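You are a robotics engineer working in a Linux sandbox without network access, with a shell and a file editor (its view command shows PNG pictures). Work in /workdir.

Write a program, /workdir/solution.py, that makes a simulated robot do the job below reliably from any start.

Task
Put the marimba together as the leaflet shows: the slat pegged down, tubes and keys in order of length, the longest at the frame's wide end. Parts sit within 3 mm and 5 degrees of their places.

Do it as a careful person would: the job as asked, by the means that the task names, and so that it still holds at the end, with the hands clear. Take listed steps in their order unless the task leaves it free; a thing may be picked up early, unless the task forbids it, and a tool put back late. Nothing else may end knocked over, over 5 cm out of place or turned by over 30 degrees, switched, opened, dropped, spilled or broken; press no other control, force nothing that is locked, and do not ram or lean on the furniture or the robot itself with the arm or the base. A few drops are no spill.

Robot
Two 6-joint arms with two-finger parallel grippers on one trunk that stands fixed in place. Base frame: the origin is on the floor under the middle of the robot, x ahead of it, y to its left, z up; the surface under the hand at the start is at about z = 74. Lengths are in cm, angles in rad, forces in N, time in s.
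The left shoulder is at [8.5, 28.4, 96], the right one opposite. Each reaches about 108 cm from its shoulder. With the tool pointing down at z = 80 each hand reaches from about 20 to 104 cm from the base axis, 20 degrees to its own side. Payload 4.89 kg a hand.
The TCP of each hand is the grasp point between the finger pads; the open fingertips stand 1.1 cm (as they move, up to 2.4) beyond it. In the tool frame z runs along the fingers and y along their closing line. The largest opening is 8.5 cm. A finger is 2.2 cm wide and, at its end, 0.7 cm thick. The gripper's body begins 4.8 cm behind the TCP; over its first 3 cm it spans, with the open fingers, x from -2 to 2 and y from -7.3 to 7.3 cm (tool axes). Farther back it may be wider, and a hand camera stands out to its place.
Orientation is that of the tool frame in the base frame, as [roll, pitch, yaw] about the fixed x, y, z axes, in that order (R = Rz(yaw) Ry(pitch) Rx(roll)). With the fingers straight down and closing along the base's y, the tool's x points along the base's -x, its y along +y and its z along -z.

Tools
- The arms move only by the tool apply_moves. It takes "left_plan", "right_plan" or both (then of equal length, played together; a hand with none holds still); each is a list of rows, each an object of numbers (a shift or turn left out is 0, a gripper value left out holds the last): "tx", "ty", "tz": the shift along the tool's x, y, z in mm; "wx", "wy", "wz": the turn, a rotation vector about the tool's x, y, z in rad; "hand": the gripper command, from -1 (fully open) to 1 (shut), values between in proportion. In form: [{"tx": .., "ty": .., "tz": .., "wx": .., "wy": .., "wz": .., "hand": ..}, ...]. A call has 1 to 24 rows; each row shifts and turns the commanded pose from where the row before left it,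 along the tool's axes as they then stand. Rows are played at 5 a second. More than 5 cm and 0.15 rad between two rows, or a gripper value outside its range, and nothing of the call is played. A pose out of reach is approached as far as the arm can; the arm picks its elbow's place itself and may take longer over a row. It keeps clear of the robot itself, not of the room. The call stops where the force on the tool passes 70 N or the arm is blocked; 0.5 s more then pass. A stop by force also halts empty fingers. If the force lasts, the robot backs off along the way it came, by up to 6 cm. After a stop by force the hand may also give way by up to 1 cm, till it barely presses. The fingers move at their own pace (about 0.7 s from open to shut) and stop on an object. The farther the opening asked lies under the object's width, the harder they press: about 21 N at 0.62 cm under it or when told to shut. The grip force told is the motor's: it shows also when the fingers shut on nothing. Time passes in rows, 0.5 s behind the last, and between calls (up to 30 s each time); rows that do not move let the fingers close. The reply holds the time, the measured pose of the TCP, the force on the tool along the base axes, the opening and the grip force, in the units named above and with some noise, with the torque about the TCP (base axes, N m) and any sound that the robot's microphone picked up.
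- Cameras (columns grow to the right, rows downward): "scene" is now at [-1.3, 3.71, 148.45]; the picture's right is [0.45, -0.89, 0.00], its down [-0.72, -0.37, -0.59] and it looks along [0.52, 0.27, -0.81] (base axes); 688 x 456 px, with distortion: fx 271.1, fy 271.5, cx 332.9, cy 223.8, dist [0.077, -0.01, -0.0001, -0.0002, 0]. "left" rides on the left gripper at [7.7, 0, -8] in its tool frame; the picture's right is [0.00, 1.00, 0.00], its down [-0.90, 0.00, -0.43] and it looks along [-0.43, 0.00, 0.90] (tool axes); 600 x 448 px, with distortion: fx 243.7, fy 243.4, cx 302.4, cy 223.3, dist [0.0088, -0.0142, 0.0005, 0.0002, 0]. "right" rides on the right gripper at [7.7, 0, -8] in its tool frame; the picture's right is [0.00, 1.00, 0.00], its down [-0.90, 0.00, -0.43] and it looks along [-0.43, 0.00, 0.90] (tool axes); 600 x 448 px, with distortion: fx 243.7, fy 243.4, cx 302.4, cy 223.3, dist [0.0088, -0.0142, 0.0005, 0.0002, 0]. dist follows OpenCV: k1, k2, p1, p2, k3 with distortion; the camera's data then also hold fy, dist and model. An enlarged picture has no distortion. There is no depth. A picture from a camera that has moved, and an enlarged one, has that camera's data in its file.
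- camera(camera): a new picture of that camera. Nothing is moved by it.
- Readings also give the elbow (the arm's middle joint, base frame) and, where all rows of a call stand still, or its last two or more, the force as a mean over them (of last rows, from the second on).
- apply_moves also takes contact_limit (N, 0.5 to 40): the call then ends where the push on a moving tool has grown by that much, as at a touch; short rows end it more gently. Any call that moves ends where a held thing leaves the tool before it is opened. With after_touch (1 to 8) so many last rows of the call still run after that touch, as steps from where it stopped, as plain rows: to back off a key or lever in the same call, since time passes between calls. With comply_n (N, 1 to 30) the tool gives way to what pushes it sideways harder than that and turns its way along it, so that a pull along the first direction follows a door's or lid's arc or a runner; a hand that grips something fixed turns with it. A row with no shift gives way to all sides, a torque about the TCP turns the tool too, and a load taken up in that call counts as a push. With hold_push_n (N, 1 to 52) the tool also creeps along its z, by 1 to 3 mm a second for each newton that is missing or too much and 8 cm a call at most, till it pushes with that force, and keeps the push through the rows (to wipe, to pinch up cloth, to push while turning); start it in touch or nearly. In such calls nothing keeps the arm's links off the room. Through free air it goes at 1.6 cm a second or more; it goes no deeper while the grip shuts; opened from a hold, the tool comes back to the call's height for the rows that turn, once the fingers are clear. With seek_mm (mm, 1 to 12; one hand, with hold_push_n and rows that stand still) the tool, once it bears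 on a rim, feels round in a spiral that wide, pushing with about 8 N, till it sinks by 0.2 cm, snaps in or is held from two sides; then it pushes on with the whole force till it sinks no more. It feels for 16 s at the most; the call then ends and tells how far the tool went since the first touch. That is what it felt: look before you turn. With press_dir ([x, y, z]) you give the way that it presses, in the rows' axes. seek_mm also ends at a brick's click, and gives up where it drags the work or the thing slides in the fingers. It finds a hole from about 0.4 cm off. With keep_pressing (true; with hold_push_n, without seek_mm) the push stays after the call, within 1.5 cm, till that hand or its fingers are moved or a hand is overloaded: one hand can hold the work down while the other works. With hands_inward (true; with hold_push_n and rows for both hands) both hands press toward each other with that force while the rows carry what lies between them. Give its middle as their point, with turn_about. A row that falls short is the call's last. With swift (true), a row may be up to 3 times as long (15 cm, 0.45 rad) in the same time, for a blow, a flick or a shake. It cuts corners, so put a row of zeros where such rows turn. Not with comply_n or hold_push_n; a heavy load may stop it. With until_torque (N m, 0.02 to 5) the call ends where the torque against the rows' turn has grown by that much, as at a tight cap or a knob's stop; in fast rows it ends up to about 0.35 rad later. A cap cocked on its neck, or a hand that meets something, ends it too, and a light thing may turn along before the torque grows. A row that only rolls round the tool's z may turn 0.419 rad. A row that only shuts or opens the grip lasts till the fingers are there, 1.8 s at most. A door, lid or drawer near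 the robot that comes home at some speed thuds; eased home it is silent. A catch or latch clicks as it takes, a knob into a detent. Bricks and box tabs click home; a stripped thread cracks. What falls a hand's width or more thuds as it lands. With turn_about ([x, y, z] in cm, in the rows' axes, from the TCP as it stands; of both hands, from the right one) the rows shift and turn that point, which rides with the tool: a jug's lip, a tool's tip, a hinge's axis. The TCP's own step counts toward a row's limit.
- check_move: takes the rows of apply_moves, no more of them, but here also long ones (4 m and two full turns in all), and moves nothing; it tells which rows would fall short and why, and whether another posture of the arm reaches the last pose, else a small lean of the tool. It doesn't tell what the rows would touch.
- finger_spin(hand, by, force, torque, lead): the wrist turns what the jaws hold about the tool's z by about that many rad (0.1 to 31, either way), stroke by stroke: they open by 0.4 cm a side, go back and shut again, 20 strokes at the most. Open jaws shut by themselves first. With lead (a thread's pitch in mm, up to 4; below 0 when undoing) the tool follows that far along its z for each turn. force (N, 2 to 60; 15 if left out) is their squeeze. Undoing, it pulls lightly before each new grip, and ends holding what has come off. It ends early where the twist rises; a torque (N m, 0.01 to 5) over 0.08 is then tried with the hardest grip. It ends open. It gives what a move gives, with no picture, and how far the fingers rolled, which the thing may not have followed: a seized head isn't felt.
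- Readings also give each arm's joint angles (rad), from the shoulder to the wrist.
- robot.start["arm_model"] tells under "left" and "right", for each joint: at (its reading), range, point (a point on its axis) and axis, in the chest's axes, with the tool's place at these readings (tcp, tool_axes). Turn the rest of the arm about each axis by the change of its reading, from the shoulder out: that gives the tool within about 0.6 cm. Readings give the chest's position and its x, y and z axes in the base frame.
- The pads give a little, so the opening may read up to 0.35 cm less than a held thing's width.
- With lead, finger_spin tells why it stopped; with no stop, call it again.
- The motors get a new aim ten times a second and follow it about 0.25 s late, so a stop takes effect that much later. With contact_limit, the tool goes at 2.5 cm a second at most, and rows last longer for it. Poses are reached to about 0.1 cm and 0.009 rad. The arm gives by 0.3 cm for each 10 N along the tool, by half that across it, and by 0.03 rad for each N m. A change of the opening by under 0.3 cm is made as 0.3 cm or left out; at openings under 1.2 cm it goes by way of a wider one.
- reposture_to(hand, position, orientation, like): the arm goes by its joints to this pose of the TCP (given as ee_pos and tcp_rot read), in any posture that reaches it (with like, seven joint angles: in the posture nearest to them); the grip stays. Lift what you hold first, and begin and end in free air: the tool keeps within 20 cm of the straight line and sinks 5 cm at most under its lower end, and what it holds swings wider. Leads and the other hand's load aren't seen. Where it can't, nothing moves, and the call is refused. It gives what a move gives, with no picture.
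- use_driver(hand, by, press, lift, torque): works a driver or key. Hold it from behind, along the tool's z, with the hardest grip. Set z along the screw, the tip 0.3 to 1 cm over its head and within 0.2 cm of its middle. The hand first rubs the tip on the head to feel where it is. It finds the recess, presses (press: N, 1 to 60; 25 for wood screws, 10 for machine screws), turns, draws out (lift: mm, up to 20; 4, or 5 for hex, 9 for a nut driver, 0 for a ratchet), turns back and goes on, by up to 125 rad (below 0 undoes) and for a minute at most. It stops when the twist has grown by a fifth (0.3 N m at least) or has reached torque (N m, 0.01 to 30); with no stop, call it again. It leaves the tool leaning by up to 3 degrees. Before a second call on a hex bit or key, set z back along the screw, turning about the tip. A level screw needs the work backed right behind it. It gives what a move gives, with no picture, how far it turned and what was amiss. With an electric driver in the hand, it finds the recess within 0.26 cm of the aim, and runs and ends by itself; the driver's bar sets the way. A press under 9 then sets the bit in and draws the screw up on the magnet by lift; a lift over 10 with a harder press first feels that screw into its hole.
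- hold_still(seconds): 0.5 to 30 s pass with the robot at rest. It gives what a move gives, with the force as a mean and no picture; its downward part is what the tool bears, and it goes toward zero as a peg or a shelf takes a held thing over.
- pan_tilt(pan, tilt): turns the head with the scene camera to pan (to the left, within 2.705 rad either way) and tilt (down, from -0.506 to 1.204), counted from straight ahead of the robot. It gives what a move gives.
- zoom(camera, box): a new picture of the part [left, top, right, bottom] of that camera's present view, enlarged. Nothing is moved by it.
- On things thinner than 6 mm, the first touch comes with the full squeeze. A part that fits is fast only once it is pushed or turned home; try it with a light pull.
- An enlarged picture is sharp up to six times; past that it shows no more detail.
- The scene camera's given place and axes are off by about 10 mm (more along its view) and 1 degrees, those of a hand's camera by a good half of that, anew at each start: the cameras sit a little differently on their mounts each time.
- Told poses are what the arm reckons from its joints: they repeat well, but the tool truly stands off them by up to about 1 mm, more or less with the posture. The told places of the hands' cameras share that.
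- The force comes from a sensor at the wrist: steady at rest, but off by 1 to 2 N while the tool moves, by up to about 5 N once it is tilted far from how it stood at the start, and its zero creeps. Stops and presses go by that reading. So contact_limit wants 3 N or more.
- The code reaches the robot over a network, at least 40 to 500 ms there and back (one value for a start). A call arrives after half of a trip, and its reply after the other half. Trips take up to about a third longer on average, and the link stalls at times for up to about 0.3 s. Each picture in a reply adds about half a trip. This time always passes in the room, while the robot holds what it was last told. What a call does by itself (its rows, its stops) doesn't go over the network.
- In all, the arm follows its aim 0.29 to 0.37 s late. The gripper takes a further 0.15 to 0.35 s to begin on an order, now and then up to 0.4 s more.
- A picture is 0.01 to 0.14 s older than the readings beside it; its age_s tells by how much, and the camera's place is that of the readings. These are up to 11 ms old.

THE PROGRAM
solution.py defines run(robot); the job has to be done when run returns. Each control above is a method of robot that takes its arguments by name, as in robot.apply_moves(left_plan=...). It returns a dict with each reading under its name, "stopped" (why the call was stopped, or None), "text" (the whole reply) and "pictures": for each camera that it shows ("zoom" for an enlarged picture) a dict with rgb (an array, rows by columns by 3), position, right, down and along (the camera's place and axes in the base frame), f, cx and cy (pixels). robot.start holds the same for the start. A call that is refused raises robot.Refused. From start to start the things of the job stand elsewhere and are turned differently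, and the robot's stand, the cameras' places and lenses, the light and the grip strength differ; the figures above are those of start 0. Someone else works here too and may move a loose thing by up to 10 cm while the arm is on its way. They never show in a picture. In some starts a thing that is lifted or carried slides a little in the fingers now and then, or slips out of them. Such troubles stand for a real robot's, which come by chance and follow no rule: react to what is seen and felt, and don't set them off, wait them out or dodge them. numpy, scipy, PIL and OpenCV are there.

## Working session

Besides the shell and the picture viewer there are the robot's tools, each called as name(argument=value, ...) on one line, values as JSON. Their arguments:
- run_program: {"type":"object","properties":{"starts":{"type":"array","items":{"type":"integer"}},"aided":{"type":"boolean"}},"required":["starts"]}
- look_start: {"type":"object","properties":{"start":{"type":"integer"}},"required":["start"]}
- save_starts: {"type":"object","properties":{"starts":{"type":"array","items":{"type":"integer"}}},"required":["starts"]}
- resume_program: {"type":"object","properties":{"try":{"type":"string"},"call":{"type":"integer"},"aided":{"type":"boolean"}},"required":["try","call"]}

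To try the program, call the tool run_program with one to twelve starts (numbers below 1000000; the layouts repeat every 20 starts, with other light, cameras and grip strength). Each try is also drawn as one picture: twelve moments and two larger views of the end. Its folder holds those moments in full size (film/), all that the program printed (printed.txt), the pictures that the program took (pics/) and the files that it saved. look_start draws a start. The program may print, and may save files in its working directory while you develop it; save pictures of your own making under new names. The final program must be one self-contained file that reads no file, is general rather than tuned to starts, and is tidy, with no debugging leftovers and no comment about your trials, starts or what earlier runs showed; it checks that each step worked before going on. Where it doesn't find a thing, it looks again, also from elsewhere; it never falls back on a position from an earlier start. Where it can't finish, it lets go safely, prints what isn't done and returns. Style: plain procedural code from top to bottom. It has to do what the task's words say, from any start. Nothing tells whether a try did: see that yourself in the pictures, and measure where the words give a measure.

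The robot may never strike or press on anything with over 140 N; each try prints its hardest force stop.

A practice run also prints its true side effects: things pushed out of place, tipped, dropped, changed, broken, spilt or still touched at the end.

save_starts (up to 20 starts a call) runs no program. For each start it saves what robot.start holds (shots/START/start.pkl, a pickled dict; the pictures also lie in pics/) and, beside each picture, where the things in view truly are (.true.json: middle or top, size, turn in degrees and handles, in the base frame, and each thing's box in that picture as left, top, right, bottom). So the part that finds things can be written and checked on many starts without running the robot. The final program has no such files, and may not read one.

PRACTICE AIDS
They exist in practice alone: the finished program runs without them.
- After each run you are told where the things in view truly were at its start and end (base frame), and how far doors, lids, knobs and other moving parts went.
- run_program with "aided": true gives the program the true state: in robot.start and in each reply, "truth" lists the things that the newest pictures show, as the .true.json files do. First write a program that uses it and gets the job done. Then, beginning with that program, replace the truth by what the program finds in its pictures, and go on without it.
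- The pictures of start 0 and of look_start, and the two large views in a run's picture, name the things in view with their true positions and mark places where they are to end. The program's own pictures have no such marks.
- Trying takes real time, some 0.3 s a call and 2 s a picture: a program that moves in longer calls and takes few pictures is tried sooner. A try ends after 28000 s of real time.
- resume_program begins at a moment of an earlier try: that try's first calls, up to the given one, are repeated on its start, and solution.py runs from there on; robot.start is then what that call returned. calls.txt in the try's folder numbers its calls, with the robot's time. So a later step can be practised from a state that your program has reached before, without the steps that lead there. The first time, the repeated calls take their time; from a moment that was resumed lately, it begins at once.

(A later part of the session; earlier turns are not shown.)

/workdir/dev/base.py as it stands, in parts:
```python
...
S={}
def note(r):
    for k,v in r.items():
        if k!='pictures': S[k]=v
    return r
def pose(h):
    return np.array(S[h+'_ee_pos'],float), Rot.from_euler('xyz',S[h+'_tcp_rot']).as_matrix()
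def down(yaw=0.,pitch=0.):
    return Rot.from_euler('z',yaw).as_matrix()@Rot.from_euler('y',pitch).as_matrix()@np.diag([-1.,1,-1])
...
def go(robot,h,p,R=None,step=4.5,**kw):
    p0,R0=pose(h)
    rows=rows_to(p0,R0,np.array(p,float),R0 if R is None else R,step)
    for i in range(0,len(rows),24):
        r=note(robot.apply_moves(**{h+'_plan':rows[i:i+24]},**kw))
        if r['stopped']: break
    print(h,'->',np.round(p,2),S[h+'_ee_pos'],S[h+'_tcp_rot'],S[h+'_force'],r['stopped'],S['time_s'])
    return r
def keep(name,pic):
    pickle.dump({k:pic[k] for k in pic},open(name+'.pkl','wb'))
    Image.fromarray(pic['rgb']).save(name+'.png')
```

run_program(starts=[2], aided=true)

```text
start 2: the program ran to its end; ended at 23 s after 16 calls; force stops 0; side effects: none; picture: runs/003_start2/film.png
truly, at the start (base frame, cm): marimba frame middle [62.1, 16.3, 81.7], turned -83.0 degrees; tube slat middle [44.7, 15.5, 74.4], turned -94.0 degrees; slat peg middle [55.2, -17.0, 76.1], turned 151.0 degrees; slat peg middle [48.2, -30.6, 76.1], turned 95.0 degrees; longest bamboo tube middle [44.5, -12.9, 79.8], turned -62.0 degrees; longest marimba key middle [65.6, 53.0, 74.5], turned 0.0 degrees; second longest bamboo tube middle [44.6, 57.9, 79.3], turned 4.0 degrees; second longest marimba key middle [52.7, 57.3, 74.5], turned -178.0 degrees; third longest bamboo tube middle [52.3, -9.6, 78.9], turned -44.0 degrees; third longest marimba key middle [81.6, 51.4, 74.5], turned -84.0 degrees; middle bamboo tube middle [41.5, 40.6, 78.4], turned -99.0 degrees; middle marimba key middle [66.8, -20.7, 74.5], turned 5.0 degrees; third shortest bamboo tube middle [42.5, -31.3, 78.0], turned 155.0 degrees; third shortest marimba key middle [60.2,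 51.1, 74.5], turned -3.0 degrees; second shortest bamboo tube middle [42.1, 47.4, 77.5], turned -157.0 degrees; second shortest marimba key middle [72.5, -14.8, 74.5], turned -2.0 degrees
truly, at the end (base frame, cm): marimba frame middle [62.1, 16.3, 81.7], turned -83.0 degrees; tube slat middle [44.7, 15.5, 74.4], turned -94.0 degrees; slat peg middle [55.2, -17.0, 76.1], turned 151.0 degrees; slat peg middle [48.2, -30.6, 76.1], turned 95.0 degrees; longest bamboo tube middle [44.5, -12.9, 79.8], turned -62.0 degrees; longest marimba key middle [65.6, 53.0, 74.5], turned 0.0 degrees; second longest bamboo tube middle [44.6, 57.9, 79.3], turned 4.0 degrees; second longest marimba key middle [52.7, 57.3, 74.5], turned -178.0 degrees; third longest bamboo tube middle [52.3, -9.6, 78.9], turned -44.0 degrees; third longest marimba key middle [81.6, 51.4, 74.5], turned -84.0 degrees; middle bamboo tube middle [41.5, 40.6, 78.4], turned -99.0 degrees; middle marimba key middle [66.8, -20.7, 74.5], turned 5.0 degrees; third shortest bamboo tube middle [42.5, -31.3, 78.0], turned 155.0 degrees; third shortest marimba key middle [60.2, 51.1, 74.5], turned -3.0 degrees; second shortest bamboo tube middle [42.1, 47.4, 77.5], turned -157.0 degrees; second shortest marimba key middle [72.5, -14.8, 74.5], turned -2.0 degrees
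-0.2, 0.2, 0.4] None 15.6
right -> [ 52 -22  95] [51.94, -21.96, 95.02] [-3.136, 0.002, -3.14] [-0.1, 0.3, 0.5] None 18.4
[{'name': 'marimba frame', 'centre': [62.1, 16.3, 81.7], 'size': [40.0, 18.7, 15.4], 'yaw': -83.0, 'tilt': 0, 'foot_top_z': [74.0, 89.4]}, {'name': 'tube slat', 'centre': [44.7, 15.5, 74.4], 'size': [39.0, 4.2, 0.9], 'yaw': -94.0, 'tilt': 0, 'foot_top_z': [74.0, 74.9]}, {'name': 'slat peg', 'centre': [55.2, -17.0, 76.1], 'size': [1.6, 1.6, 4.2], 'yaw': 151.0, 'tilt': 0, 'foot_top_z': [74.0, 78.2]}, {'name': 'slat peg', 'centre': [48.2, -30.6, 76.1], 'size': [1.6, 1.6, 4.2], 'yaw': 95.0, 'tilt': 0, 'foot_top_z': [74.0, 78.2]}, {'name': 'longest bamboo tube', 'centre': [44.5, -12.9, 79.8], 'size': [3.7, 3.5, 11.6], 'yaw': -62.0, 'tilt': 0, 'foot_top_z': [74.0, 85.6]}, {'name': 'longest marimba key', 'centre': [65.6, 53.0, 74.5], 'size': [3.0, 21.0, 1.1], 'yaw': 0.0, 'tilt': 0, 'foot_top_z': [74.0, 75.1]}, {'name': 'second longest bamboo tube', 'centre': [44.6, 57.9, 79.3], 'size': [3.7, 3.5, 10.7], 'yaw': 4.0, 'tilt': 0, 'foot_top_z': [74.0, 84.7]}, {'name': 'second longest marimba key', 'centre': [52.7, 57.3, 74.5], 'size': [3.0, 19.9, 1.1], 'yaw': -178.0, 'tilt': 0, 'foot_top_z': [74.0, 75.1]}, {'name': 'third longest bamboo tube', 'centre': [52.3, -9.6, 78.9], 'size': [3.7, 3.5, 9.8], 'yaw': -44.0, 'tilt': 0, 'foot_top_z': [74.0, 83.8]}, {'name': 'third longest marimba key', 'centre': [81.6, 51.4, 74.5], 'size': [3.0, 18.9, 1.1], 'yaw': -84.0, 'tilt': 0, 'foot_top_z': [74.0, 75.1]}, {'name': 'middle bamboo tube', 'centre': [41.5, 40.6, 78.4], 'size': [3.7, 3.5, 8.9], 'yaw': -99.0, 'tilt': 0, 'foot_top_z': [74.0, 82.9]}, {'name': 'middle marimba key', 'centre': [66.8, -20.7, 74.5], 'size': [3.0, 17.8, 1.1], 'yaw': 5.0, 'tilt': 0, 'foot_top_z': [74.0,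 75.1]}, {'name': 'third shortest bamboo tube', 'centre': [42.5, -31.3, 78.0], 'size': [3.7, 3.5, 8.0], 'yaw': 155.0, 'tilt': 0, 'foot_top_z': [74.0, 82.0]}, {'name': 'third shortest marimba key', 'centre': [60.2, 51.1, 74.5], 'size': [3.0, 16.8, 1.1], 'yaw': -3.0, 'tilt': 0, 'foot_top_z': [74.0, 75.1]}, {'name': 'second shortest bamboo tube', 'centre': [42.1, 47.4, 77.5], 'size': [3.7, 3.5, 7.1], 'yaw': -157.0, 'tilt': 0, 'foot_top_z': [74.0, 81.1]}, {'name': 'second shortest marimba key', 'centre': [72.5, -14.8, 74.5], 'size': [3.0, 15.7, 1.1], 'yaw': -2.0, 'tilt': 0, 'foot_top_z': [74.0, 75.1]}]
left -> [ 50  55 115] [50.0, 54.96, 115.11] [-3.141, 0.002, 3.14] [0.5, -0.6, -0.2] None 22.7
```

```bash
cd /workdir/runs/003_start2; ls -R . | head -70; cut -c1-600 printed.txt | head -70; cat calls.txt | cut -c1-200
```

```text
.:
calls.txt
film
film.png
frame.pkl
frame.png
framez.pkl
framez.png
framez1.pkl
framez1.png
framez2.pkl
framez2.png
leaf.pkl
leaf.png
leafh.pkl
leafh.png
parts.pkl
parts.png
partsz.pkl
partsz.png
pics
printed.txt
scene.pkl
scene.png
slat.pkl
slat.png
solution.py

./film:
00_0s.png
01_0s.png
02_3s.png
03_3s.png
04_8s.png
05_8s.png
06_13s.png
07_13s.png
08_18s.png
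09_18s.png
10_23s.png
11_23s.png

./pics:
000_left.json
000_left.png
000_right.json
000_right.png
000_scene.json
000_scene.png
002_scene.json
002_scene.png
003_zoom.json
003_zoom.png
005_left.json
005_left.png
008_left.json
008_left.png
009_zoom.json
009_zoom.png
010_zoom.json
010_zoom.png
013_left.json
013_left.png
016_right.json
016_right.png
017_zoom.json
017_zoom.png
019_zoom.json
019_zoom.png
['Refused', 'start']
[{'name': 'marimba frame', 'centre': [62.1, 16.3, 81.7], 'size': [40.0, 18.7, 15.4], 'yaw': -83.0, 'tilt': 0, 'foot_top_z': [74.0, 89.4]}, {'name': 'tube slat', 'centre': [44.7, 15.5, 74.4], 'size': [39.0, 4.2, 0.9], 'yaw': -94.0, 'tilt': 0, 'foot_top_z': [74.0, 74.9]}, {'name': 'slat peg', 'centre': [55.2, -17.0, 76.1], 'size': [1.6, 1.6, 4.2], 'yaw': 151.0, 'tilt': 0, 'foot_top_z': [74.0, 78.2]}, {'name': 'slat peg', 'centre': [48.2, -30.6, 76.1], 'size': [1.6, 1.6, 4.2], 'yaw': 95.0, 'tilt': 0, 'foot_top_z': [74.0, 78.2]}, {'name': 'longest bamboo tube', 'centre': [44.5, -12.9, 79.8], 'size
left -> [ 50  55 115] [49.97, 54.99, 115.01] [-3.138, 0.0, 3.142] [0.2, 0.1, -0.2] None 2.6
time_s: 2.6
left_ee_pos: [49.97, 54.99, 115.01]
left_tcp_rot: [-3.138, 0.0, 3.142]
left_force: [0.2, 0.1, -0.2]
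left_ft_torque: [-0.01, 0.03, 0.0]
left_opening: 8.5
left_grip_force: 0.0
left_joint angles: [-0.586, -0.126, 0.0, 1.669, 1.541, 1.567, -0.586]
left_elbow: [2.01, 38.51, 138.2]
right_ee_pos: [56.99, -36.34, 115.41]
right_tcp_rot: [-3.138, 0.002, -3.14]
right_force: [0.1, 0.3, 0.3]
right_ft_torque: [-0.06, 0.03, 0.01]
right_opening: 8.5
right_grip_force: 0.0
right_joint angles: [-0.152, 0.007, 0.0, 1.536, 1.545, 1.574, -0.154]
right_elbow: [6.41, -41.39, 138.51]
left joints allow a turn about the tool's z of: [2.443, -3.491]
chest position: [0.01, 0.01, 96.0]
chest axes: [[1.0, 0.0001, 0.0], [-0.0001, 1.0, 0.0], [0.0, 0.0, 1.0]]
head pan, tilt: [0.216, 0.894] [] 2.2125914096832275
taken
3.30 times; it has an f, cx and cy of its own
{'position': array([ -0.26,   1.84, 148.88]), 'right': array([ 0.2151, -0.9766,  0.    ]), 'down': array([-0.7606, -0.1675, -0.6272]), 'along': array([ 0.6125,  0.1349, -0.7789]), 'f': 1142.6, 'cx': 190.8, 'cy': 562.3, 'age_s': 0.124}
left -> [ 62  16 110] [62.0, 16.04, 109.89] [3.134, 0.501, 3.133] [0.6, 0.4, -0.1] None 7.8
left -> [ 64  16 108] [64.04, 15.92, 107.97] [-3.133, -0.443, 3.14] [-0.8, 0.2, 0.3] None 11.7
[{'name': 'marimba frame', 'centre': [62.1, 16.3, 81.7], 'size': [40.0, 18.7, 15.4], 'yaw': -83.0, 'tilt': 0, 'foot_top_z': [74.0, 89.4]}, {'name': 'tube slat', 'centre': [44.7, 15.5, 74.4], 'size': [39.0, 4.2, 0.9], 'yaw': -94.0, 'tilt': 0, 'foot_top_z': [74.0, 74.9]}, {'name': 'slat peg', 'centre': [55.2, -17.0, 76.1], 'size': [1.6, 1.6, 4.2], 'yaw': 151.0, 'tilt': 0, 'foot_top_z': [74.0, 78.2]}, {'name': 'slat peg', 'centre': [48.2, -30.6, 76.1], 'size': [1.6, 1.6, 4.2], 'yaw': 95.0, 'tilt': 0, 'foot_top_z': [74.0, 78.2]}, {'name': 'longest bamboo tube', 'centre': [44.5, -12.9, 79.8], 'size
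{'position': array([ 60.52,  16.  , 118.48]), 'right': array([-0.0014,  1.    , -0.0087]), 'down': array([1.    , 0.0014, 0.002 ]), 'along': array([ 0.002 , -0.0087, -1.    ]), 'f': 565.9, 'cx': 11.3, 'cy': 290.9, 'age_s': 0.118}
left -> [50 16 95] [49.94, 16.08, 94.92] [3.14, -0.299, -3.138] [-0.2, 0.2, 0.4] None 15.6
right -> [ 52 -22  95] [51.94, -21.96, 95.02] [-3.136, 0.002, -3.14] [-0.1, 0.3, 0.5] None 18.4
[{'name': 'marimba frame', 'centre': [62.1, 16.3, 81.7], 'size': [40.0, 18.7, 15.4], 'yaw': -83.0, 'tilt': 0, 'foot_top_z': [74.0, 89.4]}, {'name': 'tube slat', 'centre': [44.7, 15.5, 74.4], 'size': [39.0, 4.2, 0.9], 'yaw': -94.0, 'tilt': 0, 'foot_top_z': [74.0, 74.9]}, {'name': 'slat peg', 'centre': [55.2, -17.0, 76.1], 'size': [1.6, 1.6, 4.2], 'yaw': 151.0, 'tilt': 0, 'foot_top_z': [74.0, 78.2]}, {'name': 'slat peg', 'centre': [48.2, -30.6, 76.1], 'size': [1.6, 1.6, 4.2], 'yaw': 95.0, 'tilt': 0, 'foot_top_z': [74.0, 78.2]}, {'name': 'longest bamboo tube', 'centre': [44.5, -12.9, 79.8], 'size
left -> [ 50  55 115] [50.0, 54.96, 115.11] [-3.141, 0.002, 3.14] [0.5, -0.6, -0.2] None 22.7
1 2.6 s apply_moves
2 3.0 s camera
3 3.7 s zoom
4 7.8 s apply_moves
5 8.2 s camera
6 11.7 s apply_moves
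7 12.0 s camera
8 12.7 s zoom
9 13.3 s zoom
10 15.6 s apply_moves
11 15.9 s camera
12 18.4 s apply_moves
13 18.7 s camera
14 19.4 s zoom
15 22.7 s apply_moves
16 23.0 s zoom
```

View /workdir/runs/003_start2/leaf.png

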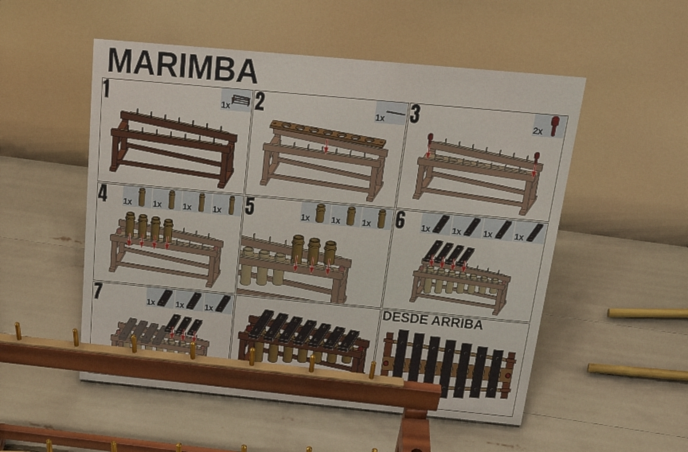

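View /workdir/runs/003_start2/frame.png

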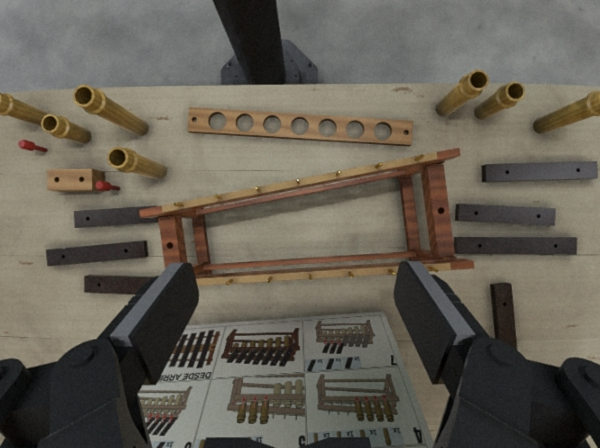

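View /workdir/runs/003_start2/framez.png

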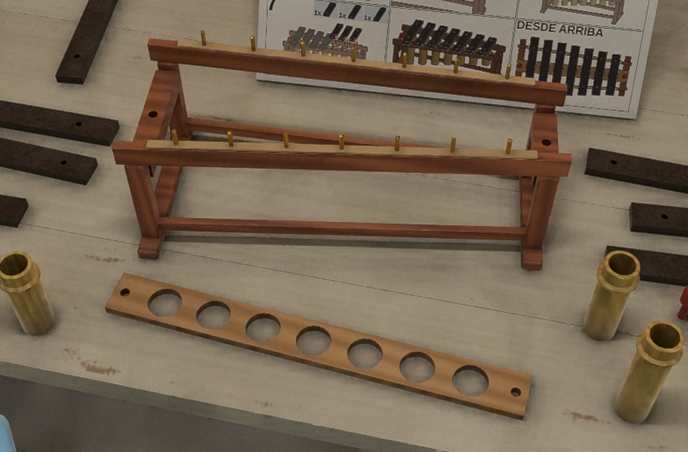

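View /workdir/runs/003_start2/partsz.png

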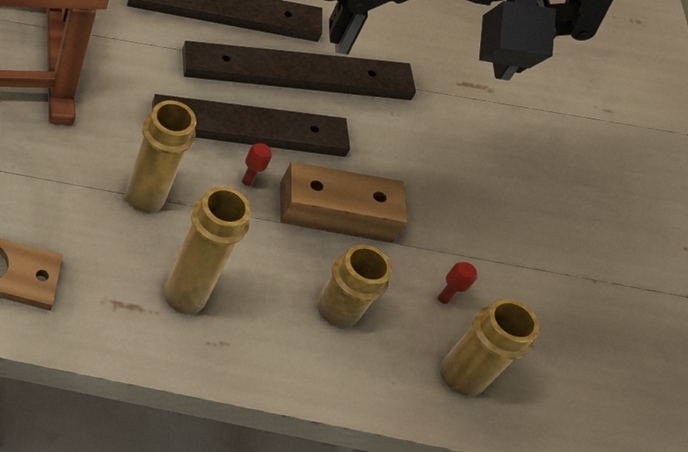

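```bash
cd /workdir/runs/003_start2; python3 -c "
from PIL import Image
import numpy as np
a=[np.array(Image.open(n+'.png')) for n in ['framez1','framez2','slat','parts']]
print([x.shape for x in a])
W=600;H=448
im=Image.new('RGB',(1200,896))
for i,x in enumerate(a): im.paste(Image.fromarray(x),((i%2)*600,(i//2)*448))
im.resize((1800,1344),Image.LANCZOS).save('/workdir/pics/a.png')"
```

```text
[(447, 600, 3), (447, 600, 3), (448, 600, 3), (448, 600, 3)]
```

View /workdir/pics/a.png

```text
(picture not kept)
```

```bash
cd /workdir
cat dev/base.py > solution.py; cat >> solution.py <<'E'
def aim(target,dist,yaw,tilt):
    R=down(yaw,0.443-tilt)
    along=R@np.array([-0.429,0,0.903])
    c=np.array(target,float)-dist*along
    return c-R@np.array([7.7,0,-8.]),R
def run(robot):
    note(robot.start)
    go(robot,'left',[50,20,100],down())
    def show(t,r):
        note(r); print(t,S['left_ee_pos'],S['left_tcp_rot'],S['left_force'],S['left_opening'],S['time_s'],r['stopped'])
    for i in range(3): show('zero',robot.apply_moves(left_plan=[{'tx':0}]))
    for i in range(5): show('tx.3',robot.apply_moves(left_plan=[{'tx':0.3}]))
    for i in range(5): show('tx-.3',robot.apply_moves(left_plan=[{'tx':-0.3}]))
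    for i in range(4): show('ty.5',robot.apply_moves(left_plan=[{'ty':0.5}]))
    for i in range(4): show('ty-.5',robot.apply_moves(left_plan=[{'ty':-0.5}]))
    for i in range(4): show('wx.003',robot.apply_moves(left_plan=[{'wx':0.003}]))
    for i in range(4): show('wx-.003',robot.apply_moves(left_plan=[{'wx':-0.003}]))
    for i in range(4): show('wz.003',robot.apply_moves(left_plan=[{'wz':0.003}]))
    for i in range(4): show('wz-.003',robot.apply_moves(left_plan=[{'wz':-0.003}]))
    for i in range(2):
        show('big',robot.apply_moves(left_plan=[{'ty':45}]*4))
        show('hold',robot.hold_still(seconds=0.5))
        show('hold',robot.hold_still(seconds=0.5))
        show('back',robot.apply_moves(left_plan=[{'ty':-45}]*4))
        show('hold',robot.hold_still(seconds=0.5))
        show('hold',robot.hold_still(seconds=0.5))
    for g in [-0.5,0,0.25,0.5,0.75,1,-1]: show('grip %s'%g,robot.apply_moves(left_plan=[{'hand':g}]))
    r=robot.check_move(left_plan=[{'tx':-600}]); print(r)
    r=robot.check_move(left_plan=[{'tx':-60}]); print(r)
    k=0
    def shot(h,*a):
        nonlocal k
        p,R=aim(*a)
        p0,R0=pose(h)
        go(robot,h,p+[0,0,4],R); go(robot,h,p,R,step=2)
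        note(robot.hold_still(seconds=0.5))
        r=robot.camera(camera=h); pic=dict(r['pictures'][h]); pic['tool']=pose(h); keep('v%02d'%k,pic)
        r=robot.zoom(camera=h,box=[180,110,420,290]); keep('z%02d'%k,r['pictures']['zoom'])
        k+=1
    for a in [([52,16,80],34,0,0.1),([52,16,80],34,0,0.5),([54,16,80],34,1.2,0.3),([54,16,80],34,-1.2,0.3),
              ([64,16,88],24,0.12,0.1),([66,6,88],20,0.12,0.4),([63,27,88],20,0.12,0.4),([61,32,88],20,1.5,0.3),([64,0,88],20,-1.3,0.3),
              ([62,16,84],30,0.12,1.0)]:
        shot('left',*a)
    go(robot,'left',[50,55,110],down())
    shot('left',[62,53,75],30,0,0.0)
    go(robot,'left',[50,55,110],down())
    for a in [([52,-20,76],30,0,0.1),([52,-20,76],30,1.2,0.3),([52,-20,76],30,-1.2,0.3),([68,-18,75],28,0,0),([50,-27,77],32,1.4,0.9)]:
        shot('right',*a)
    go(robot,'right',[62,-40,95],down())
    for g in [-1,0,0.3,0.65,1]:
        go(robot,'right',[62,-40,77.5],down())
        note(robot.apply_moves(right_plan=[{'hand':g}]))
        r=note(robot.apply_moves(right_plan=[{'tz':1.2}]*24,contact_limit=3))
        print(g,S['right_opening'],S['right_ee_pos'],S['right_force'],r['stopped'])
        r=robot.camera(camera='right'); keep('g%02d'%k,r['pictures']['right']); k+=1
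    r=robot.zoom(camera='scene',box=[480,120,660,300]); keep('gripper',r['pictures']['zoom'])
    go(robot,'right',[62,-40,95],down())
    print('\n'*3+'.'*3000)
E
```

```text
(no output)
```

run_program(starts=[2], aided=true)

```text
start 2: the program ran to its end; ended at 232 s after 164 calls; force stops 0; side effects: none; picture: runs/004_start2/film.png
truly, at the start (base frame, cm): marimba frame middle [62.1, 16.3, 81.7], turned -83.0 degrees; tube slat middle [44.7, 15.5, 74.4], turned -94.0 degrees; slat peg middle [55.2, -17.0, 76.1], turned 151.0 degrees; slat peg middle [48.2, -30.6, 76.1], turned 95.0 degrees; longest bamboo tube middle [44.5, -12.9, 79.8], turned -62.0 degrees; longest marimba key middle [65.6, 53.0, 74.5], turned 0.0 degrees; second longest bamboo tube middle [44.6, 57.9, 79.3], turned 4.0 degrees; second longest marimba key middle [52.7, 57.3, 74.5], turned -178.0 degrees; third longest bamboo tube middle [52.3, -9.6, 78.9], turned -44.0 degrees; third longest marimba key middle [81.6, 51.4, 74.5], turned -84.0 degrees; middle bamboo tube middle [41.5, 40.6, 78.4], turned -99.0 degrees; middle marimba key middle [66.8, -20.7, 74.5], turned 5.0 degrees; third shortest bamboo tube middle [42.5, -31.3, 78.0], turned 155.0 degrees; third shortest marimba key middle [60.2, 51.1, 74.5], turned -3.0 degrees; second shortest bamboo tube middle [42.1, 47.4, 77.5], turned -157.0 degrees; second shortest marimba key middle [72.5, -14.8, 74.5], turned -2.0 degrees
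truly, at the end (base frame, cm): marimba frame middle [62.1, 16.3, 81.7], turned -83.0 degrees; tube slat middle [44.7, 15.5, 74.4], turned -94.0 degrees; slat peg middle [55.2, -17.0, 76.1], turned 151.0 degrees; slat peg middle [48.2, -30.6, 76.1], turned 95.0 degrees; longest bamboo tube middle [44.5, -12.9, 79.8], turned -62.0 degrees; longest marimba key middle [65.6, 53.0, 74.5], turned 0.0 degrees; second longest bamboo tube middle [44.6, 57.9, 79.3], turned 4.0 degrees; second longest marimba key middle [52.7, 57.3, 74.5], turned -178.0 degrees; third longest bamboo tube middle [52.3, -9.6, 78.9], turned -44.0 degrees; third longest marimba key middle [81.6, 51.4, 74.5], turned -84.0 degrees; middle bamboo tube middle [41.5, 40.6, 78.4], turned -99.0 degrees; middle marimba key middle [66.8, -20.7, 74.5], turned 5.0 degrees; third shortest bamboo tube middle [42.5, -31.3, 78.0], turned 155.0 degrees; third shortest marimba key middle [60.2, 51.1, 74.5], turned -3.0 degrees; second shortest bamboo tube middle [42.1, 47.4, 77.5], turned -157.0 degrees; second shortest marimba key middle [72.5, -14.8, 74.5], turned -2.0 degrees
..............................................................................................................................................................................................................................................................................................................................................................................................................................................................................................................................................................................................................................................................................................................................................................................................................................................................................................................................................................................................................................................................................................................................................................................................................................................................................................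.....................................................................................................................................................................................................................................................................................................................................................................................................................................................................................................................................................................................................................................................................................................................................................................................................................................................................................................................................................................................................................................................................................................................................................................................................................................................................................................
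```

```bash
cd /workdir; d=$(ls -d runs/* | tail -1); echo $d; grep -v -- '->' $d/printed.txt | cut -c1-500 | head -80; grep -- '->' $d/printed.txt | grep -v None
```

```text
runs/004_start2
zero [50.02, 19.92, 100.03] [-3.142, -0.002, -3.142] [0.4, 0.0, 0.4] 8.5 2.7 None
zero [50.02, 19.92, 100.03] [-3.142, -0.002, -3.142] [0.2, 0.0, -0.1] 8.5 3.9 None
zero [50.02, 19.92, 100.03] [-3.142, -0.002, -3.142] [0.3, -0.1, 0.1] 8.5 5.0 None
tx.3 [50.02, 19.92, 100.03] [-3.142, -0.002, -3.142] [0.4, -0.1, 0.1] 8.5 6.2 None
tx.3 [49.91, 20.0, 100.03] [-3.142, 0.0, -3.142] [0.2, -0.1, -0.1] 8.5 7.4 None
tx.3 [49.91, 20.0, 100.03] [-3.142, -0.002, -3.142] [0.0, -0.2, 0.2] 8.5 8.5 None
tx.3 [49.91, 20.0, 100.03] [-3.142, -0.002, -3.142] [0.0, -0.2, 0.0] 8.5 9.7 None
tx.3 [49.91, 20.0, 100.03] [-3.142, -0.002, -3.142] [0.3, -0.1, 0.2] 8.5 10.8 None
tx-.3 [49.91, 20.0, 100.03] [-3.142, -0.002, -3.142] [0.5, 0.2, 0.0] 8.5 12.0 None
tx-.3 [49.91, 20.0, 100.03] [-3.142, -0.002, -3.142] [0.2, -0.2, 0.1] 8.5 13.1 None
tx-.3 [49.91, 20.0, 100.03] [-3.142, -0.002, -3.142] [0.1, -0.4, 0.0] 8.5 14.3 None
tx-.3 [49.91, 20.0, 100.03] [-3.142, -0.002, -3.142] [0.2, -0.2, -0.1] 8.5 15.4 None
tx-.3 [50.03, 20.02, 100.02] [-3.142, -0.002, -3.142] [0.2, -0.5, -0.4] 8.5 16.6 None
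ty.5 [50.02, 20.02, 100.03] [-3.142, 0.0, -3.142] [0.2, -0.7, -0.2] 8.5 17.7 None
ty.5 [50.02, 20.02, 100.02] [-3.142, -0.002, -3.142] [0.0, -0.2, -0.3] 8.5 18.9 None
ty.5 [49.98, 20.13, 100.04] [-3.142, -0.002, -3.142] [0.3, 0.0, -0.1] 8.5 20.0 None
ty.5 [49.98, 20.13, 100.05] [-3.142, -0.002, -3.142] [0.2, 0.0, -0.2] 8.5 21.2 None
ty-.5 [49.98, 20.13, 100.05] [-3.142, -0.002, -3.142] [0.4, -0.1, -0.1] 8.5 22.3 None
ty-.5 [49.98, 20.13, 100.05] [-3.142, -0.002, -3.142] [0.3, 0.1, -0.4] 8.5 23.4 None
ty-.5 [50.02, 20.02, 100.04] [-3.142, -0.002, -3.142] [0.1, 0.1, -0.4] 8.5 24.6 None
ty-.5 [50.02, 20.03, 100.04] [-3.142, -0.002, -3.142] [0.5, 0.1, -0.2] 8.5 25.7 None
wx.003 [50.02, 20.03, 100.04] [-3.142, -0.002, -3.142] [0.2, 0.2, -0.2] 8.5 26.9 None
wx.003 [50.02, 20.01, 100.02] [-3.133, 0.002, -3.141] [0.5, -0.1, -0.3] 8.5 28.0 None
wx.003 [50.03, 20.01, 100.02] [-3.133, 0.002, -3.141] [0.3, -0.1, -0.1] 8.5 29.2 None
wx.003 [50.03, 20.01, 100.02] [-3.133, 0.002, -3.141] [0.3, -0.1, -0.1] 8.5 30.3 None
wx-.003 [50.03, 20.01, 100.02] [-3.133, 0.002, -3.141] [0.2, -0.2, -0.3] 8.5 31.4 None
wx-.003 [50.03, 20.01, 100.02] [-3.133, 0.002, -3.141] [0.4, -0.3, -0.5] 8.5 32.6 None
wx-.003 [50.03, 20.01, 100.02] [-3.133, 0.002, -3.141] [0.3, 0.0, -0.3] 8.5 33.7 None
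wx-.003 [50.03, 19.99, 100.03] [-3.142, 0.0, 3.141] [0.1, -0.1, -0.1] 8.5 34.9 None
wz.003 [50.03, 20.0, 100.02] [-3.142, 0.0, 3.141] [0.0, -0.3, -0.3] 8.5 36.0 None
wz.003 [50.03, 20.0, 100.03] [3.141, 0.0, 3.133] [0.2, -0.1, -0.2] 8.5 37.2 None
wz.003 [50.03, 20.0, 100.03] [3.141, 0.0, 3.133] [-0.1, 0.1, -0.1] 8.5 38.4 None
wz.003 [50.03, 20.0, 100.03] [3.141, 0.0, 3.133] [0.0, -0.2, 0.0] 8.5 39.5 None
wz-.003 [50.03, 20.0, 100.03] [3.141, 0.0, 3.133] [0.1, 0.3, -0.1] 8.5 40.6 None
wz-.003 [50.03, 20.0, 100.03] [3.141, 0.0, 3.133] [0.1, 0.1, 0.1] 8.5 41.8 None
wz-.003 [50.03, 20.0, 100.03] [3.141, 0.0, -3.142] [0.1, 0.1, -0.4] 8.5 42.9 None
wz-.003 [50.03, 20.0, 100.03] [3.141, 0.0, -3.142] [0.5, 0.5, -0.2] 8.5 44.1 None
big [49.94, 37.98, 99.97] [-3.136, 0.0, 3.142] [-0.1, 0.0, -0.4] 8.5 45.8 None
hold [49.95, 37.94, 99.96] [-3.141, -0.002, 3.141] [0.2, -0.3, -0.2] 8.5 47.2 None
hold [49.95, 37.94, 99.97] [-3.141, 0.0, 3.141] [0.2, -0.5, -0.4] 8.5 48.5 None
back [50.0, 19.93, 99.99] [3.14, -0.002, 3.141] [0.2, 0.8, -0.1] 8.5 50.4 None
hold [50.01, 19.97, 99.99] [-3.141, 0.0, 3.141] [-0.3, 0.4, -0.3] 8.5 51.8 None
hold [50.01, 19.97, 99.99] [-3.141, 0.0, 3.141] [-0.3, 0.2, 0.0] 8.5 53.1 None
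big [50.0, 38.01, 99.93] [-3.136, 0.0, 3.141] [-0.2, -0.2, -0.2] 8.5 54.8 None
hold [49.97, 37.97, 99.97] [3.141, 0.0, -3.141] [0.2, 0.4, -0.2] 8.5 56.1 None
hold [49.97, 37.97, 99.97] [3.141, 0.0, -3.141] [0.5, 0.2, 0.0] 8.5 57.5 None
back [49.97, 19.95, 99.96] [3.136, -0.002, -3.142] [0.0, 0.2, -0.2] 8.5 59.2 None
hold [49.98, 19.96, 99.96] [-3.141, 0.0, -3.141] [0.4, 0.6, -0.5] 8.5 60.5 None
hold [49.98, 19.96, 99.96] [-3.141, 0.0, -3.141] [0.0, 0.5, -0.4] 8.5 61.9 None
grip -0.5 [49.98, 19.96, 99.96] [-3.141, 0.0, -3.141] [0.0, 0.6, -0.5] 6.44 63.4 None
grip 0 [49.98, 19.96, 99.96] [-3.141, 0.0, -3.141] [0.0, 0.7, -0.3] 4.25 65.0 None
grip 0.25 [49.98, 19.96, 99.96] [-3.141, 0.0, -3.141] [0.0, 0.7, -0.4] 3.24 66.5 None
grip 0.5 [49.98, 19.96, 99.96] [-3.141, 0.0, -3.141] [0.0, 0.7, -0.2] 2.11 68.1 None
grip 0.75 [49.98, 19.96, 99.96] [-3.141, 0.0, -3.141] [0.3, 0.6, -0.4] 1.05 69.4 None
grip 1 [49.98, 19.96, 99.96] [-3.141, 0.0, -3.141] [0.0, 0.5, -0.3] 0.0 70.9 None
grip -1 [49.98, 19.96, 99.96] [-3.141, 0.0, -3.141] [0.1, 0.4, -0.5] 8.5 73.1 None
{'stopped': None, 'text': 'left hand would fall short: row 1 (row 1: joint 3 at its end (1 is at the shoulder); short by 19.0 cm and 0.0 rad; no clear posture reaches the last pose from here)', 'left hand would fall short': 'row 1 (row 1: joint 3 at its end (1 is at the shoulder); short by 19.0 cm and 0.0 rad; no clear posture reaches the last pose from here)', 'truth': [{'name': 'marimba frame', 'centre': [62.1, 16.3, 81.7], 'size': [40.0, 18.7, 15.4], 'yaw': -83.0, 'tilt': 0, 'foot_top_z': [74
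{'stopped': None, 'text': 'every row is in reach', 'every row is in reach': '', 'truth': [{'name': 'marimba frame', 'centre': [62.1, 16.3, 81.7], 'size': [40.0, 18.7, 15.4], 'yaw': -83.0, 'tilt': 0, 'foot_top_z': [74.0, 89.4]}, {'name': 'tube slat', 'centre': [44.7, 15.5, 74.4], 'size': [39.0, 4.2, 0.9], 'yaw': -94.0, 'tilt': 0, 'foot_top_z': [74.0, 74.9]}, {'name': 'slat peg', 'centre': [55.2, -17.0, 76.1], 'size': [1.6, 1.6, 4.2], 'yaw': 151.0, 'tilt': 0, 'foot_top_z': [74.0, 78.2]}, {'name': 
-1 8.5 [61.88, -40.03, 75.06] [-0.2, -0.1, 1.1] stopped in row 22 (right hand): the force on the tool changed by as much as was asked; the commanded pose now lies on the row's line, as far along as the tool got
0 4.25 [61.98, -39.99, 76.2] [-0.2, 0.4, 0.9] stopped in row 13 (right hand): the force on the tool changed by as much as was asked; the commanded pose now lies on the row's line, as far along as the tool got
0.3 2.92 [62.03, -39.98, 76.34] [0.1, -0.2, 0.8] stopped in row 12 (right hand): the force on the tool changed by as much as was asked; the commanded pose now lies on the row's line, as far along as the tool got
0.65 1.52 [62.0, -39.99, 76.4] [0.3, -0.1, 0.9] stopped in row 11 (right hand): the force on the tool changed by as much as was asked; the commanded pose now lies on the row's line, as far along as the tool got
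1 0.0 [62.01, -40.0, 76.39] [-0.1, 0.4, 0.7] stopped in row 12 (right hand): the force on the tool changed by as much as was asked; the commanded pose now lies on the row's line, as far along as the tool got



....................................................................................................................................................................................................................................................................................................................................................................................................................................................................................................................
```

```bash
cd /workdir
cd runs/004_start2; grep -- '->' printed.txt | sed -n '3~2p' | head -12| cut -c1-110; python3 -c "
import pickle,numpy as np
from scipy.spatial.transform import Rotation as Rot
np.set_printoptions(precision=4,suppress=True,linewidth=200)
for k in range(16):
    p=pickle.load(open('v%02d.pkl'%k,'rb'))
    t,R=p['tool']; C=np.array([p['right'],p['down'],p['along']]).T
    print(t,np.degrees(Rot.from_matrix(R).as_euler('xyz')).round(2),R.T@(p['position']-t),Rot.from_matrix(R.T@C).as_rotvec())
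print({k:v for k,v in p.items() if k!='rgb'})
from PIL import Image
im=Image.new('RGB',(1800,896))
for i,k in enumerate([4,5,7,8,9,15]): im.paste(Image.open('z%02d.png'%k),((i%3)*600,(i//3)*448))
im.save('/workdir/pics/a.png')
"
```

```text
left -> [ 53.15  16.   103.7 ] [53.18, 16.03, 103.68] [3.14, -0.346, -3.141] [-0.7, 0.6, 0.4] None 76.8
left -> [ 43.83  16.   102.27] [43.86, 15.99, 102.29] [3.138, 0.056, -3.135] [-0.4, 0.2, -0.3] None 82.3
left -> [ 52.7   12.66 103.45] [52.69, 12.63, 103.46] [-3.138, -0.145, -1.941] [0.2, 0.5, 0.1] None 89.1
left -> [ 52.7   19.34 103.45] [52.76, 19.37, 103.55] [3.136, -0.143, 1.946] [0.2, -0.1, 0.4] None 97.5
left -> [ 66.14  16.26 101.75] [66.16, 16.26, 101.77] [-3.138, -0.34, -3.021] [-0.3, 0.2, 0.2] None 104.4
left -> [65.56  5.95 98.09] [65.51, 5.95, 98.12] [-3.14, -0.037, -3.021] [-0.2, 0.2, -0.3] None 109.9
left -> [62.56 26.95 98.09] [62.52, 27.08, 98.08] [-3.138, -0.044, -3.021] [0.0, 0.0, -0.1] None 117.5
left -> [61.04 32.56 98.08] [61.0, 32.53, 98.1] [-3.141, -0.141, -1.648] [-0.2, 0.3, -0.3] None 124.6
left -> [64.15 -0.54 98.08] [64.15, -0.54, 98.08] [3.138, -0.138, 1.845] [-0.6, 0.3, 0.1] None 133.5
left -> [47.62 14.27 97.47] [47.61, 14.25, 97.41] [3.14, 0.56, -3.028] [0.4, 0.7, 0.3] None 140.9
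left -> [65.51 53.   98.46] [65.55, 52.95, 98.52] [3.134, -0.443, -3.138] [-1.2, 0.1, 0.6] None 148.5
left -> [ 50  55 110] [49.97, 55.0, 109.96] [-3.138, 0.004, 3.141] [-0.3, 0.3, -0.5] None 154.6
[ 53.18  16.03 103.71] [179.91 -19.71 179.97] [ 7.6682  0.0101 -8.0027] [-0.3487 -0.3496  1.5418]
[ 43.87  16.   102.31] [ 179.79    3.21 -179.62] [ 7.6658 -0.0279 -7.9817] [-0.349  -0.3496  1.542 ]
[ 52.7   12.64 103.48] [-179.79   -8.31 -111.21] [ 7.6772 -0.0309 -7.9642] [-0.3483 -0.3499  1.5418]
[ 52.76  19.38 103.57] [179.68  -8.14 111.5 ] [ 7.6763  0.0362 -7.9536] [-0.349  -0.3493  1.5435]
[ 66.17  16.26 101.76] [-179.79  -19.42 -173.09] [ 7.6869  0.0334 -8.0098] [-0.3494 -0.3501  1.5435]
[65.51  5.96 98.12] [-179.91   -2.12 -173.09] [ 7.6748 -0.0157 -7.9916] [-0.3487 -0.3488  1.542 ]
[62.51 27.08 98.07] [-179.79   -2.58 -173.09] [ 7.6844  0.0219 -7.9925] [-0.349  -0.3505  1.5418]
[61.01 32.53 98.12] [-179.91   -8.08  -94.42] [ 7.6551 -0.0209 -7.9733] [-0.3485 -0.3488  1.5422]
[64.16 -0.55 98.1 ] [179.79  -7.91 105.71] [ 7.7129  0.0307 -7.9647] [-0.3494 -0.3495  1.5429]
[47.61 14.26 97.42] [-179.98   32.09 -173.49] [ 7.6705  0.0128 -7.9604] [-0.3493 -0.3486  1.5428]
[65.54 53.07 94.32] [-179.79  -25.38  179.62] [ 7.6995  0.028  -7.969 ] [-0.35   -0.3491  1.5437]
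[ 53.59 -20.04  95.71] [179.79 -19.82 179.68] [ 7.6217 -0.0567 -7.9038] [-0.3494 -0.3504  1.5423]
[ 51.07 -22.23  95.62] [-179.68   -8.31 -111.21] [ 7.7232 -0.0776 -7.9168] [-0.3492 -0.3479  1.5433]
[ 51.09 -17.76  95.66] [179.68  -8.31 111.27] [ 7.5905  0.0427 -7.9364] [-0.3493 -0.3483  1.5424]
[ 71.54 -18.    92.39] [-179.91  -25.32  179.79] [ 7.6196 -0.0852 -7.9662] [-0.3487 -0.3501  1.5418]
[ 47.51 -41.41  93.09] [-179.91   26.01  -99.69] [ 7.7873 -0.07   -7.9616] [-0.3473 -0.3503  1.5429]
{'position': array([ 45.8 , -51.76,  96.83]), 'right': array([-0.9854,  0.1705, -0.0027]), 'down': array([0.1041, 0.6138, 0.7826]), 'along': array([ 0.1351,  0.7708, -0.6226]), 'f': 243.7, 'cx': 302.4, 'cy': 223.3, 'fy': 243.4, 'dist': array([ 0.0088, -0.0142,  0.0005,  0.0002,  0.    ]), 'model': 'radial', 'age_s': 0.113, 'tool': (array([ 47.51, -41.41,  93.09]), array([[-0.1513, -0.9856,  0.0754],
       [-0.8859,  0.1691,  0.432 ],
       [-0.4386, -0.0014, -0.8987]]))}
```

View /workdir/pics/a.png

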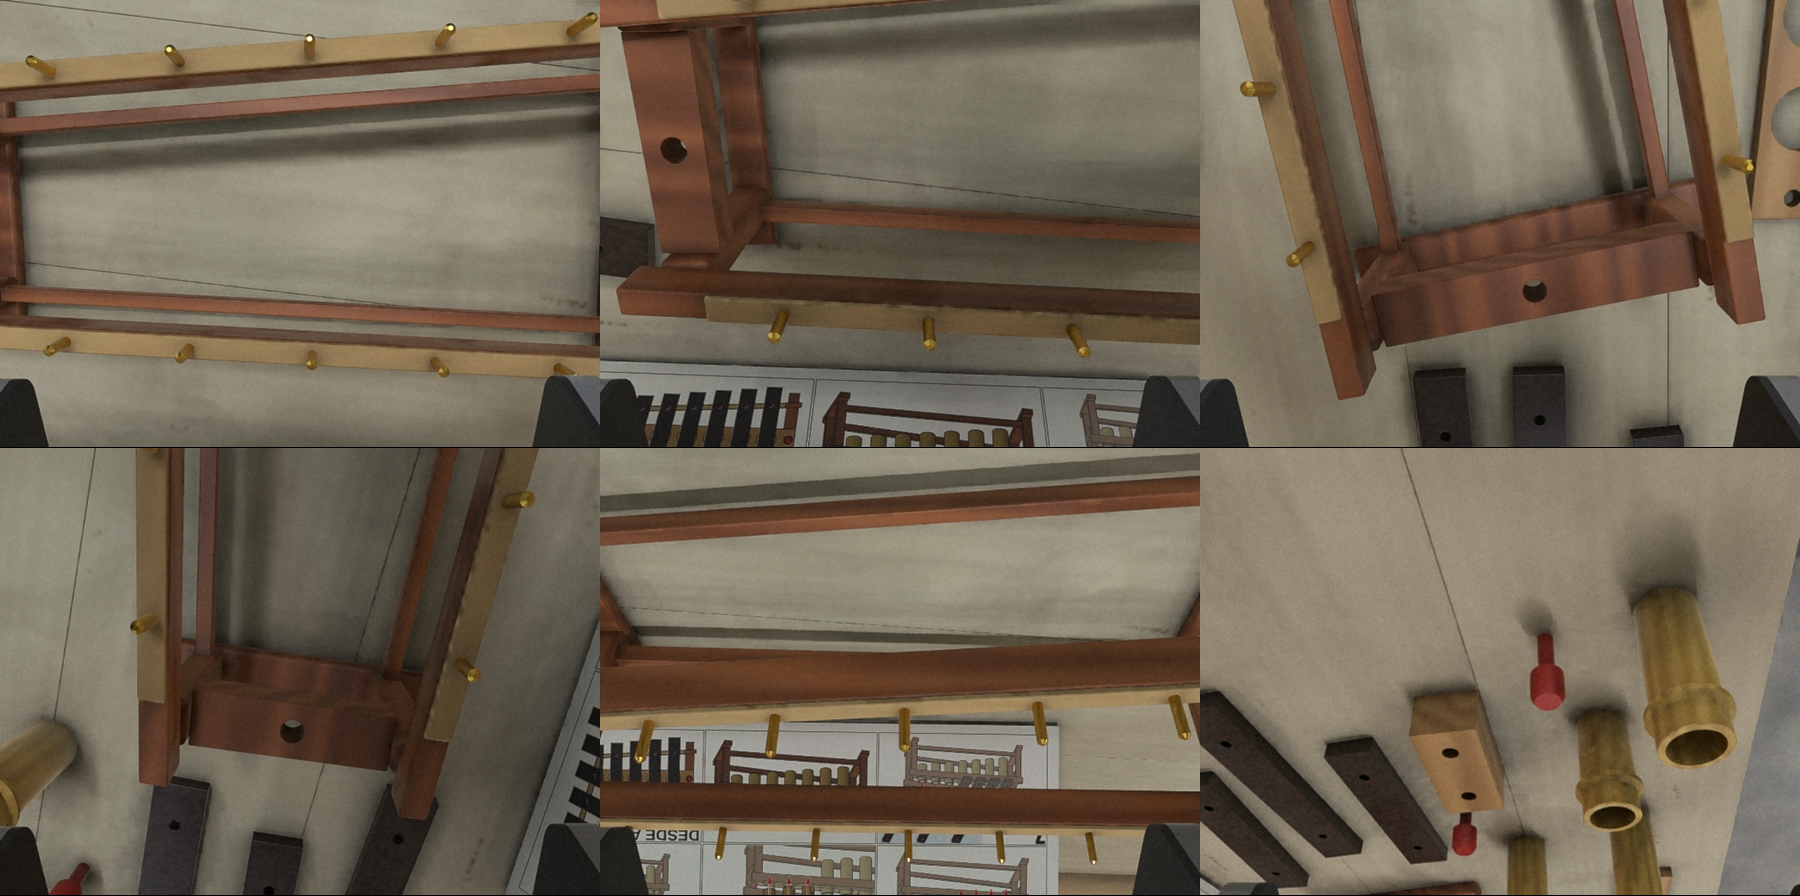

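```bash
cd /workdir; cat > dev/geo.py <<'E'
import numpy as np, cv2, pickle
from scipy.spatial.transform import Rotation as Rot
from scipy.optimize import least_squares
from scipy.ndimage import map_coordinates, gaussian_filter1d
from PIL import Image
np.set_printoptions(precision=3,suppress=True,linewidth=200)
def load(f):
    p=pickle.load(open(f,'rb'))
    p['C']=Rot.from_matrix(np.array([p['right'],p['down'],p['along']]).T).as_matrix()
    lab=cv2.cvtColor(p['rgb'].astype(np.float32)/255,cv2.COLOR_RGB2Lab)
    p['lab']=lab
    return p
def cam(v,m):
    return v['position']+v['C']@m[:3], v['C']@Rot.from_rotvec(m[3:6]).as_matrix()
def proj(v,P,m):
    c,C=cam(v,m); q=(P-c)@C; x=q[...,0]/q[...,2]; y=q[...,1]/q[...,2]
    k1,k2,p1,p2,k3=v.get('dist',np.zeros(5)); r=np.minimum(x*x+y*y,3); g=1+k1*r+k2*r*r
    return np.stack([v['cx']+v['f']*(x*g+2*p1*x*y+p2*(r+2*x*x)), v['cy']+v.get('fy',v['f'])*(y*g+p1*(r+2*y*y)+2*p2*x*y)],-1)
def ray(v,px,m):
    c,C=cam(v,m)
    K=np.array([[v['f'],0,v['cx']],[0,v.get('fy',v['f']),v['cy']],[0,0,1]])
    q=cv2.undistortPoints(np.array(px,float).reshape(-1,1,2),K,np.array(v.get('dist',np.zeros(5)),float)).reshape(-1,2)
    return c,np.c_[q,np.ones(len(q))]@C.T
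def onplane(v,px,z,m):
    c,d=ray(v,px,m); return c+d*((z-c[2])/d[:,2:])
def circle(c,r,n=24):
    a=np.arange(n)*2*np.pi/n
    return np.c_[c[0]+r*np.cos(a),c[1]+r*np.sin(a),np.full(n,c[2]),-np.sin(a),np.cos(a),0*a]
def line(a,b,n):
    a=np.array(a,float);b=np.array(b,float);t=(np.arange(n)+.5)/n
    return np.c_[a+(b-a)*t[:,None],np.tile((b-a)/np.linalg.norm(b-a),(n,1))]
def place(E,x,y,yaw):
    R=Rot.from_euler('z',yaw).as_matrix(); return np.c_[E[:,:3]@R.T+[x,y,0],E[:,3:]@R.T]
def find(v,E,m,k):
    p=proj(v,E[:,:3],m); t=proj(v,E[:,:3]+0.02*E[:,3:],m)-p; t/=np.linalg.norm(t,axis=1)[:,None]; n=np.c_[t[:,1],-t[:,0]]
    s=np.arange(-k-2,k+2.01,0.25)
    prof=0
    for o in (-1,0,1):
        q=(p[:,None]+n[:,None]*s[None,:,None]+o*t[:,None]).astype(np.float32)
        prof=prof+cv2.remap(v['lab'],q[...,0],q[...,1],cv2.INTER_LINEAR,borderMode=cv2.BORDER_REPLICATE)/3
    g=np.linalg.norm(gaussian_filter1d(prof,3,axis=1,order=1),axis=2)*4
    pk=(g[:,1:-1]>=g[:,2:])&(g[:,1:-1]>=g[:,:-2])&(abs(s[1:-1])<=k)
    w=g[:,1:-1]*pk*np.exp(-.5*(s[1:-1]/k)**2); i=w.argmax(1)+1; a=np.arange(len(p))
    d=s[i]+0.25*0.5*(g[a,i-1]-g[a,i+1])/np.minimum(g[a,i-1]-2*g[a,i]+g[a,i+1],-1e-6)
    H,W=v['lab'].shape[:2]
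    ok=(w.max(1)>1.5)&(p[:,0]>5)&(p[:,0]<W-5)&(p[:,1]>5)&(p[:,1]<(255 if 'dist' in v else 372))
    return p+n*d[:,None],n,ok
def draw(v,E,m,sc=2):
    im=cv2.resize(v['rgb'],None,fx=sc,fy=sc,interpolation=cv2.INTER_CUBIC)
    for q in proj(v,E[:,:3],m):
        if abs(q).max()<3000: cv2.circle(im,tuple(np.round(((q+.5)*sc-.5)*16).astype(int)),12,(0,255,255),-1,cv2.LINE_AA,4)
    return im
E
cat > dev/g1.py <<'E'
import sys; sys.path.insert(0,'/workdir/dev')
from geo import *
D='/workdir/runs/004_start2/'
V=[load(D+'v%02d.pkl'%k) for k in range(10)];Z=[load(D+'z%02d.pkl'%k) for k in range(10)]
par=dict(sx=44.7,sy=15.5,syaw=np.radians(-94),pitch=4.7,R=1.55,ph=18.3,r=.42,sz=74.85,L=19.5,W=2.1)
def slat(p):
    z=p['sz'];L=p['L'];W=p['W']
    E=[circle([(i-3)*p['pitch'],0,z],p['R']) for i in range(7)]+[circle([s*p['ph'],0,z],p['r'],16) for s in(-1,1)]
    E+=[line([-L,s*W,z],[L,s*W,z],30) for s in(-1,1)]+[line([s*L,-W,z],[s*L,W,z],8) for s in(-1,1)]
    return place(np.vstack(E),p['sx'],p['sy'],p['syaw'])
if __name__=='__main__':
  m=np.zeros(6)
  Image.fromarray(np.vstack([np.hstack([draw(v,slat(par),m,1.5)[:500] for v in V[i:i+2]]) for i in (0,2)])).save('/workdir/pics/a.png')
  for v in Z[:2]: print({k:v[k] for k in('f','cx','cy')},v['rgb'].shape)
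E
python3 dev/g1.py
```

```text
{'f': 604.1, 'cx': 306.0, 'cy': 281.2} (447, 600, 3)
{'f': 604.1, 'cx': 306.0, 'cy': 281.2} (447, 600, 3)
```

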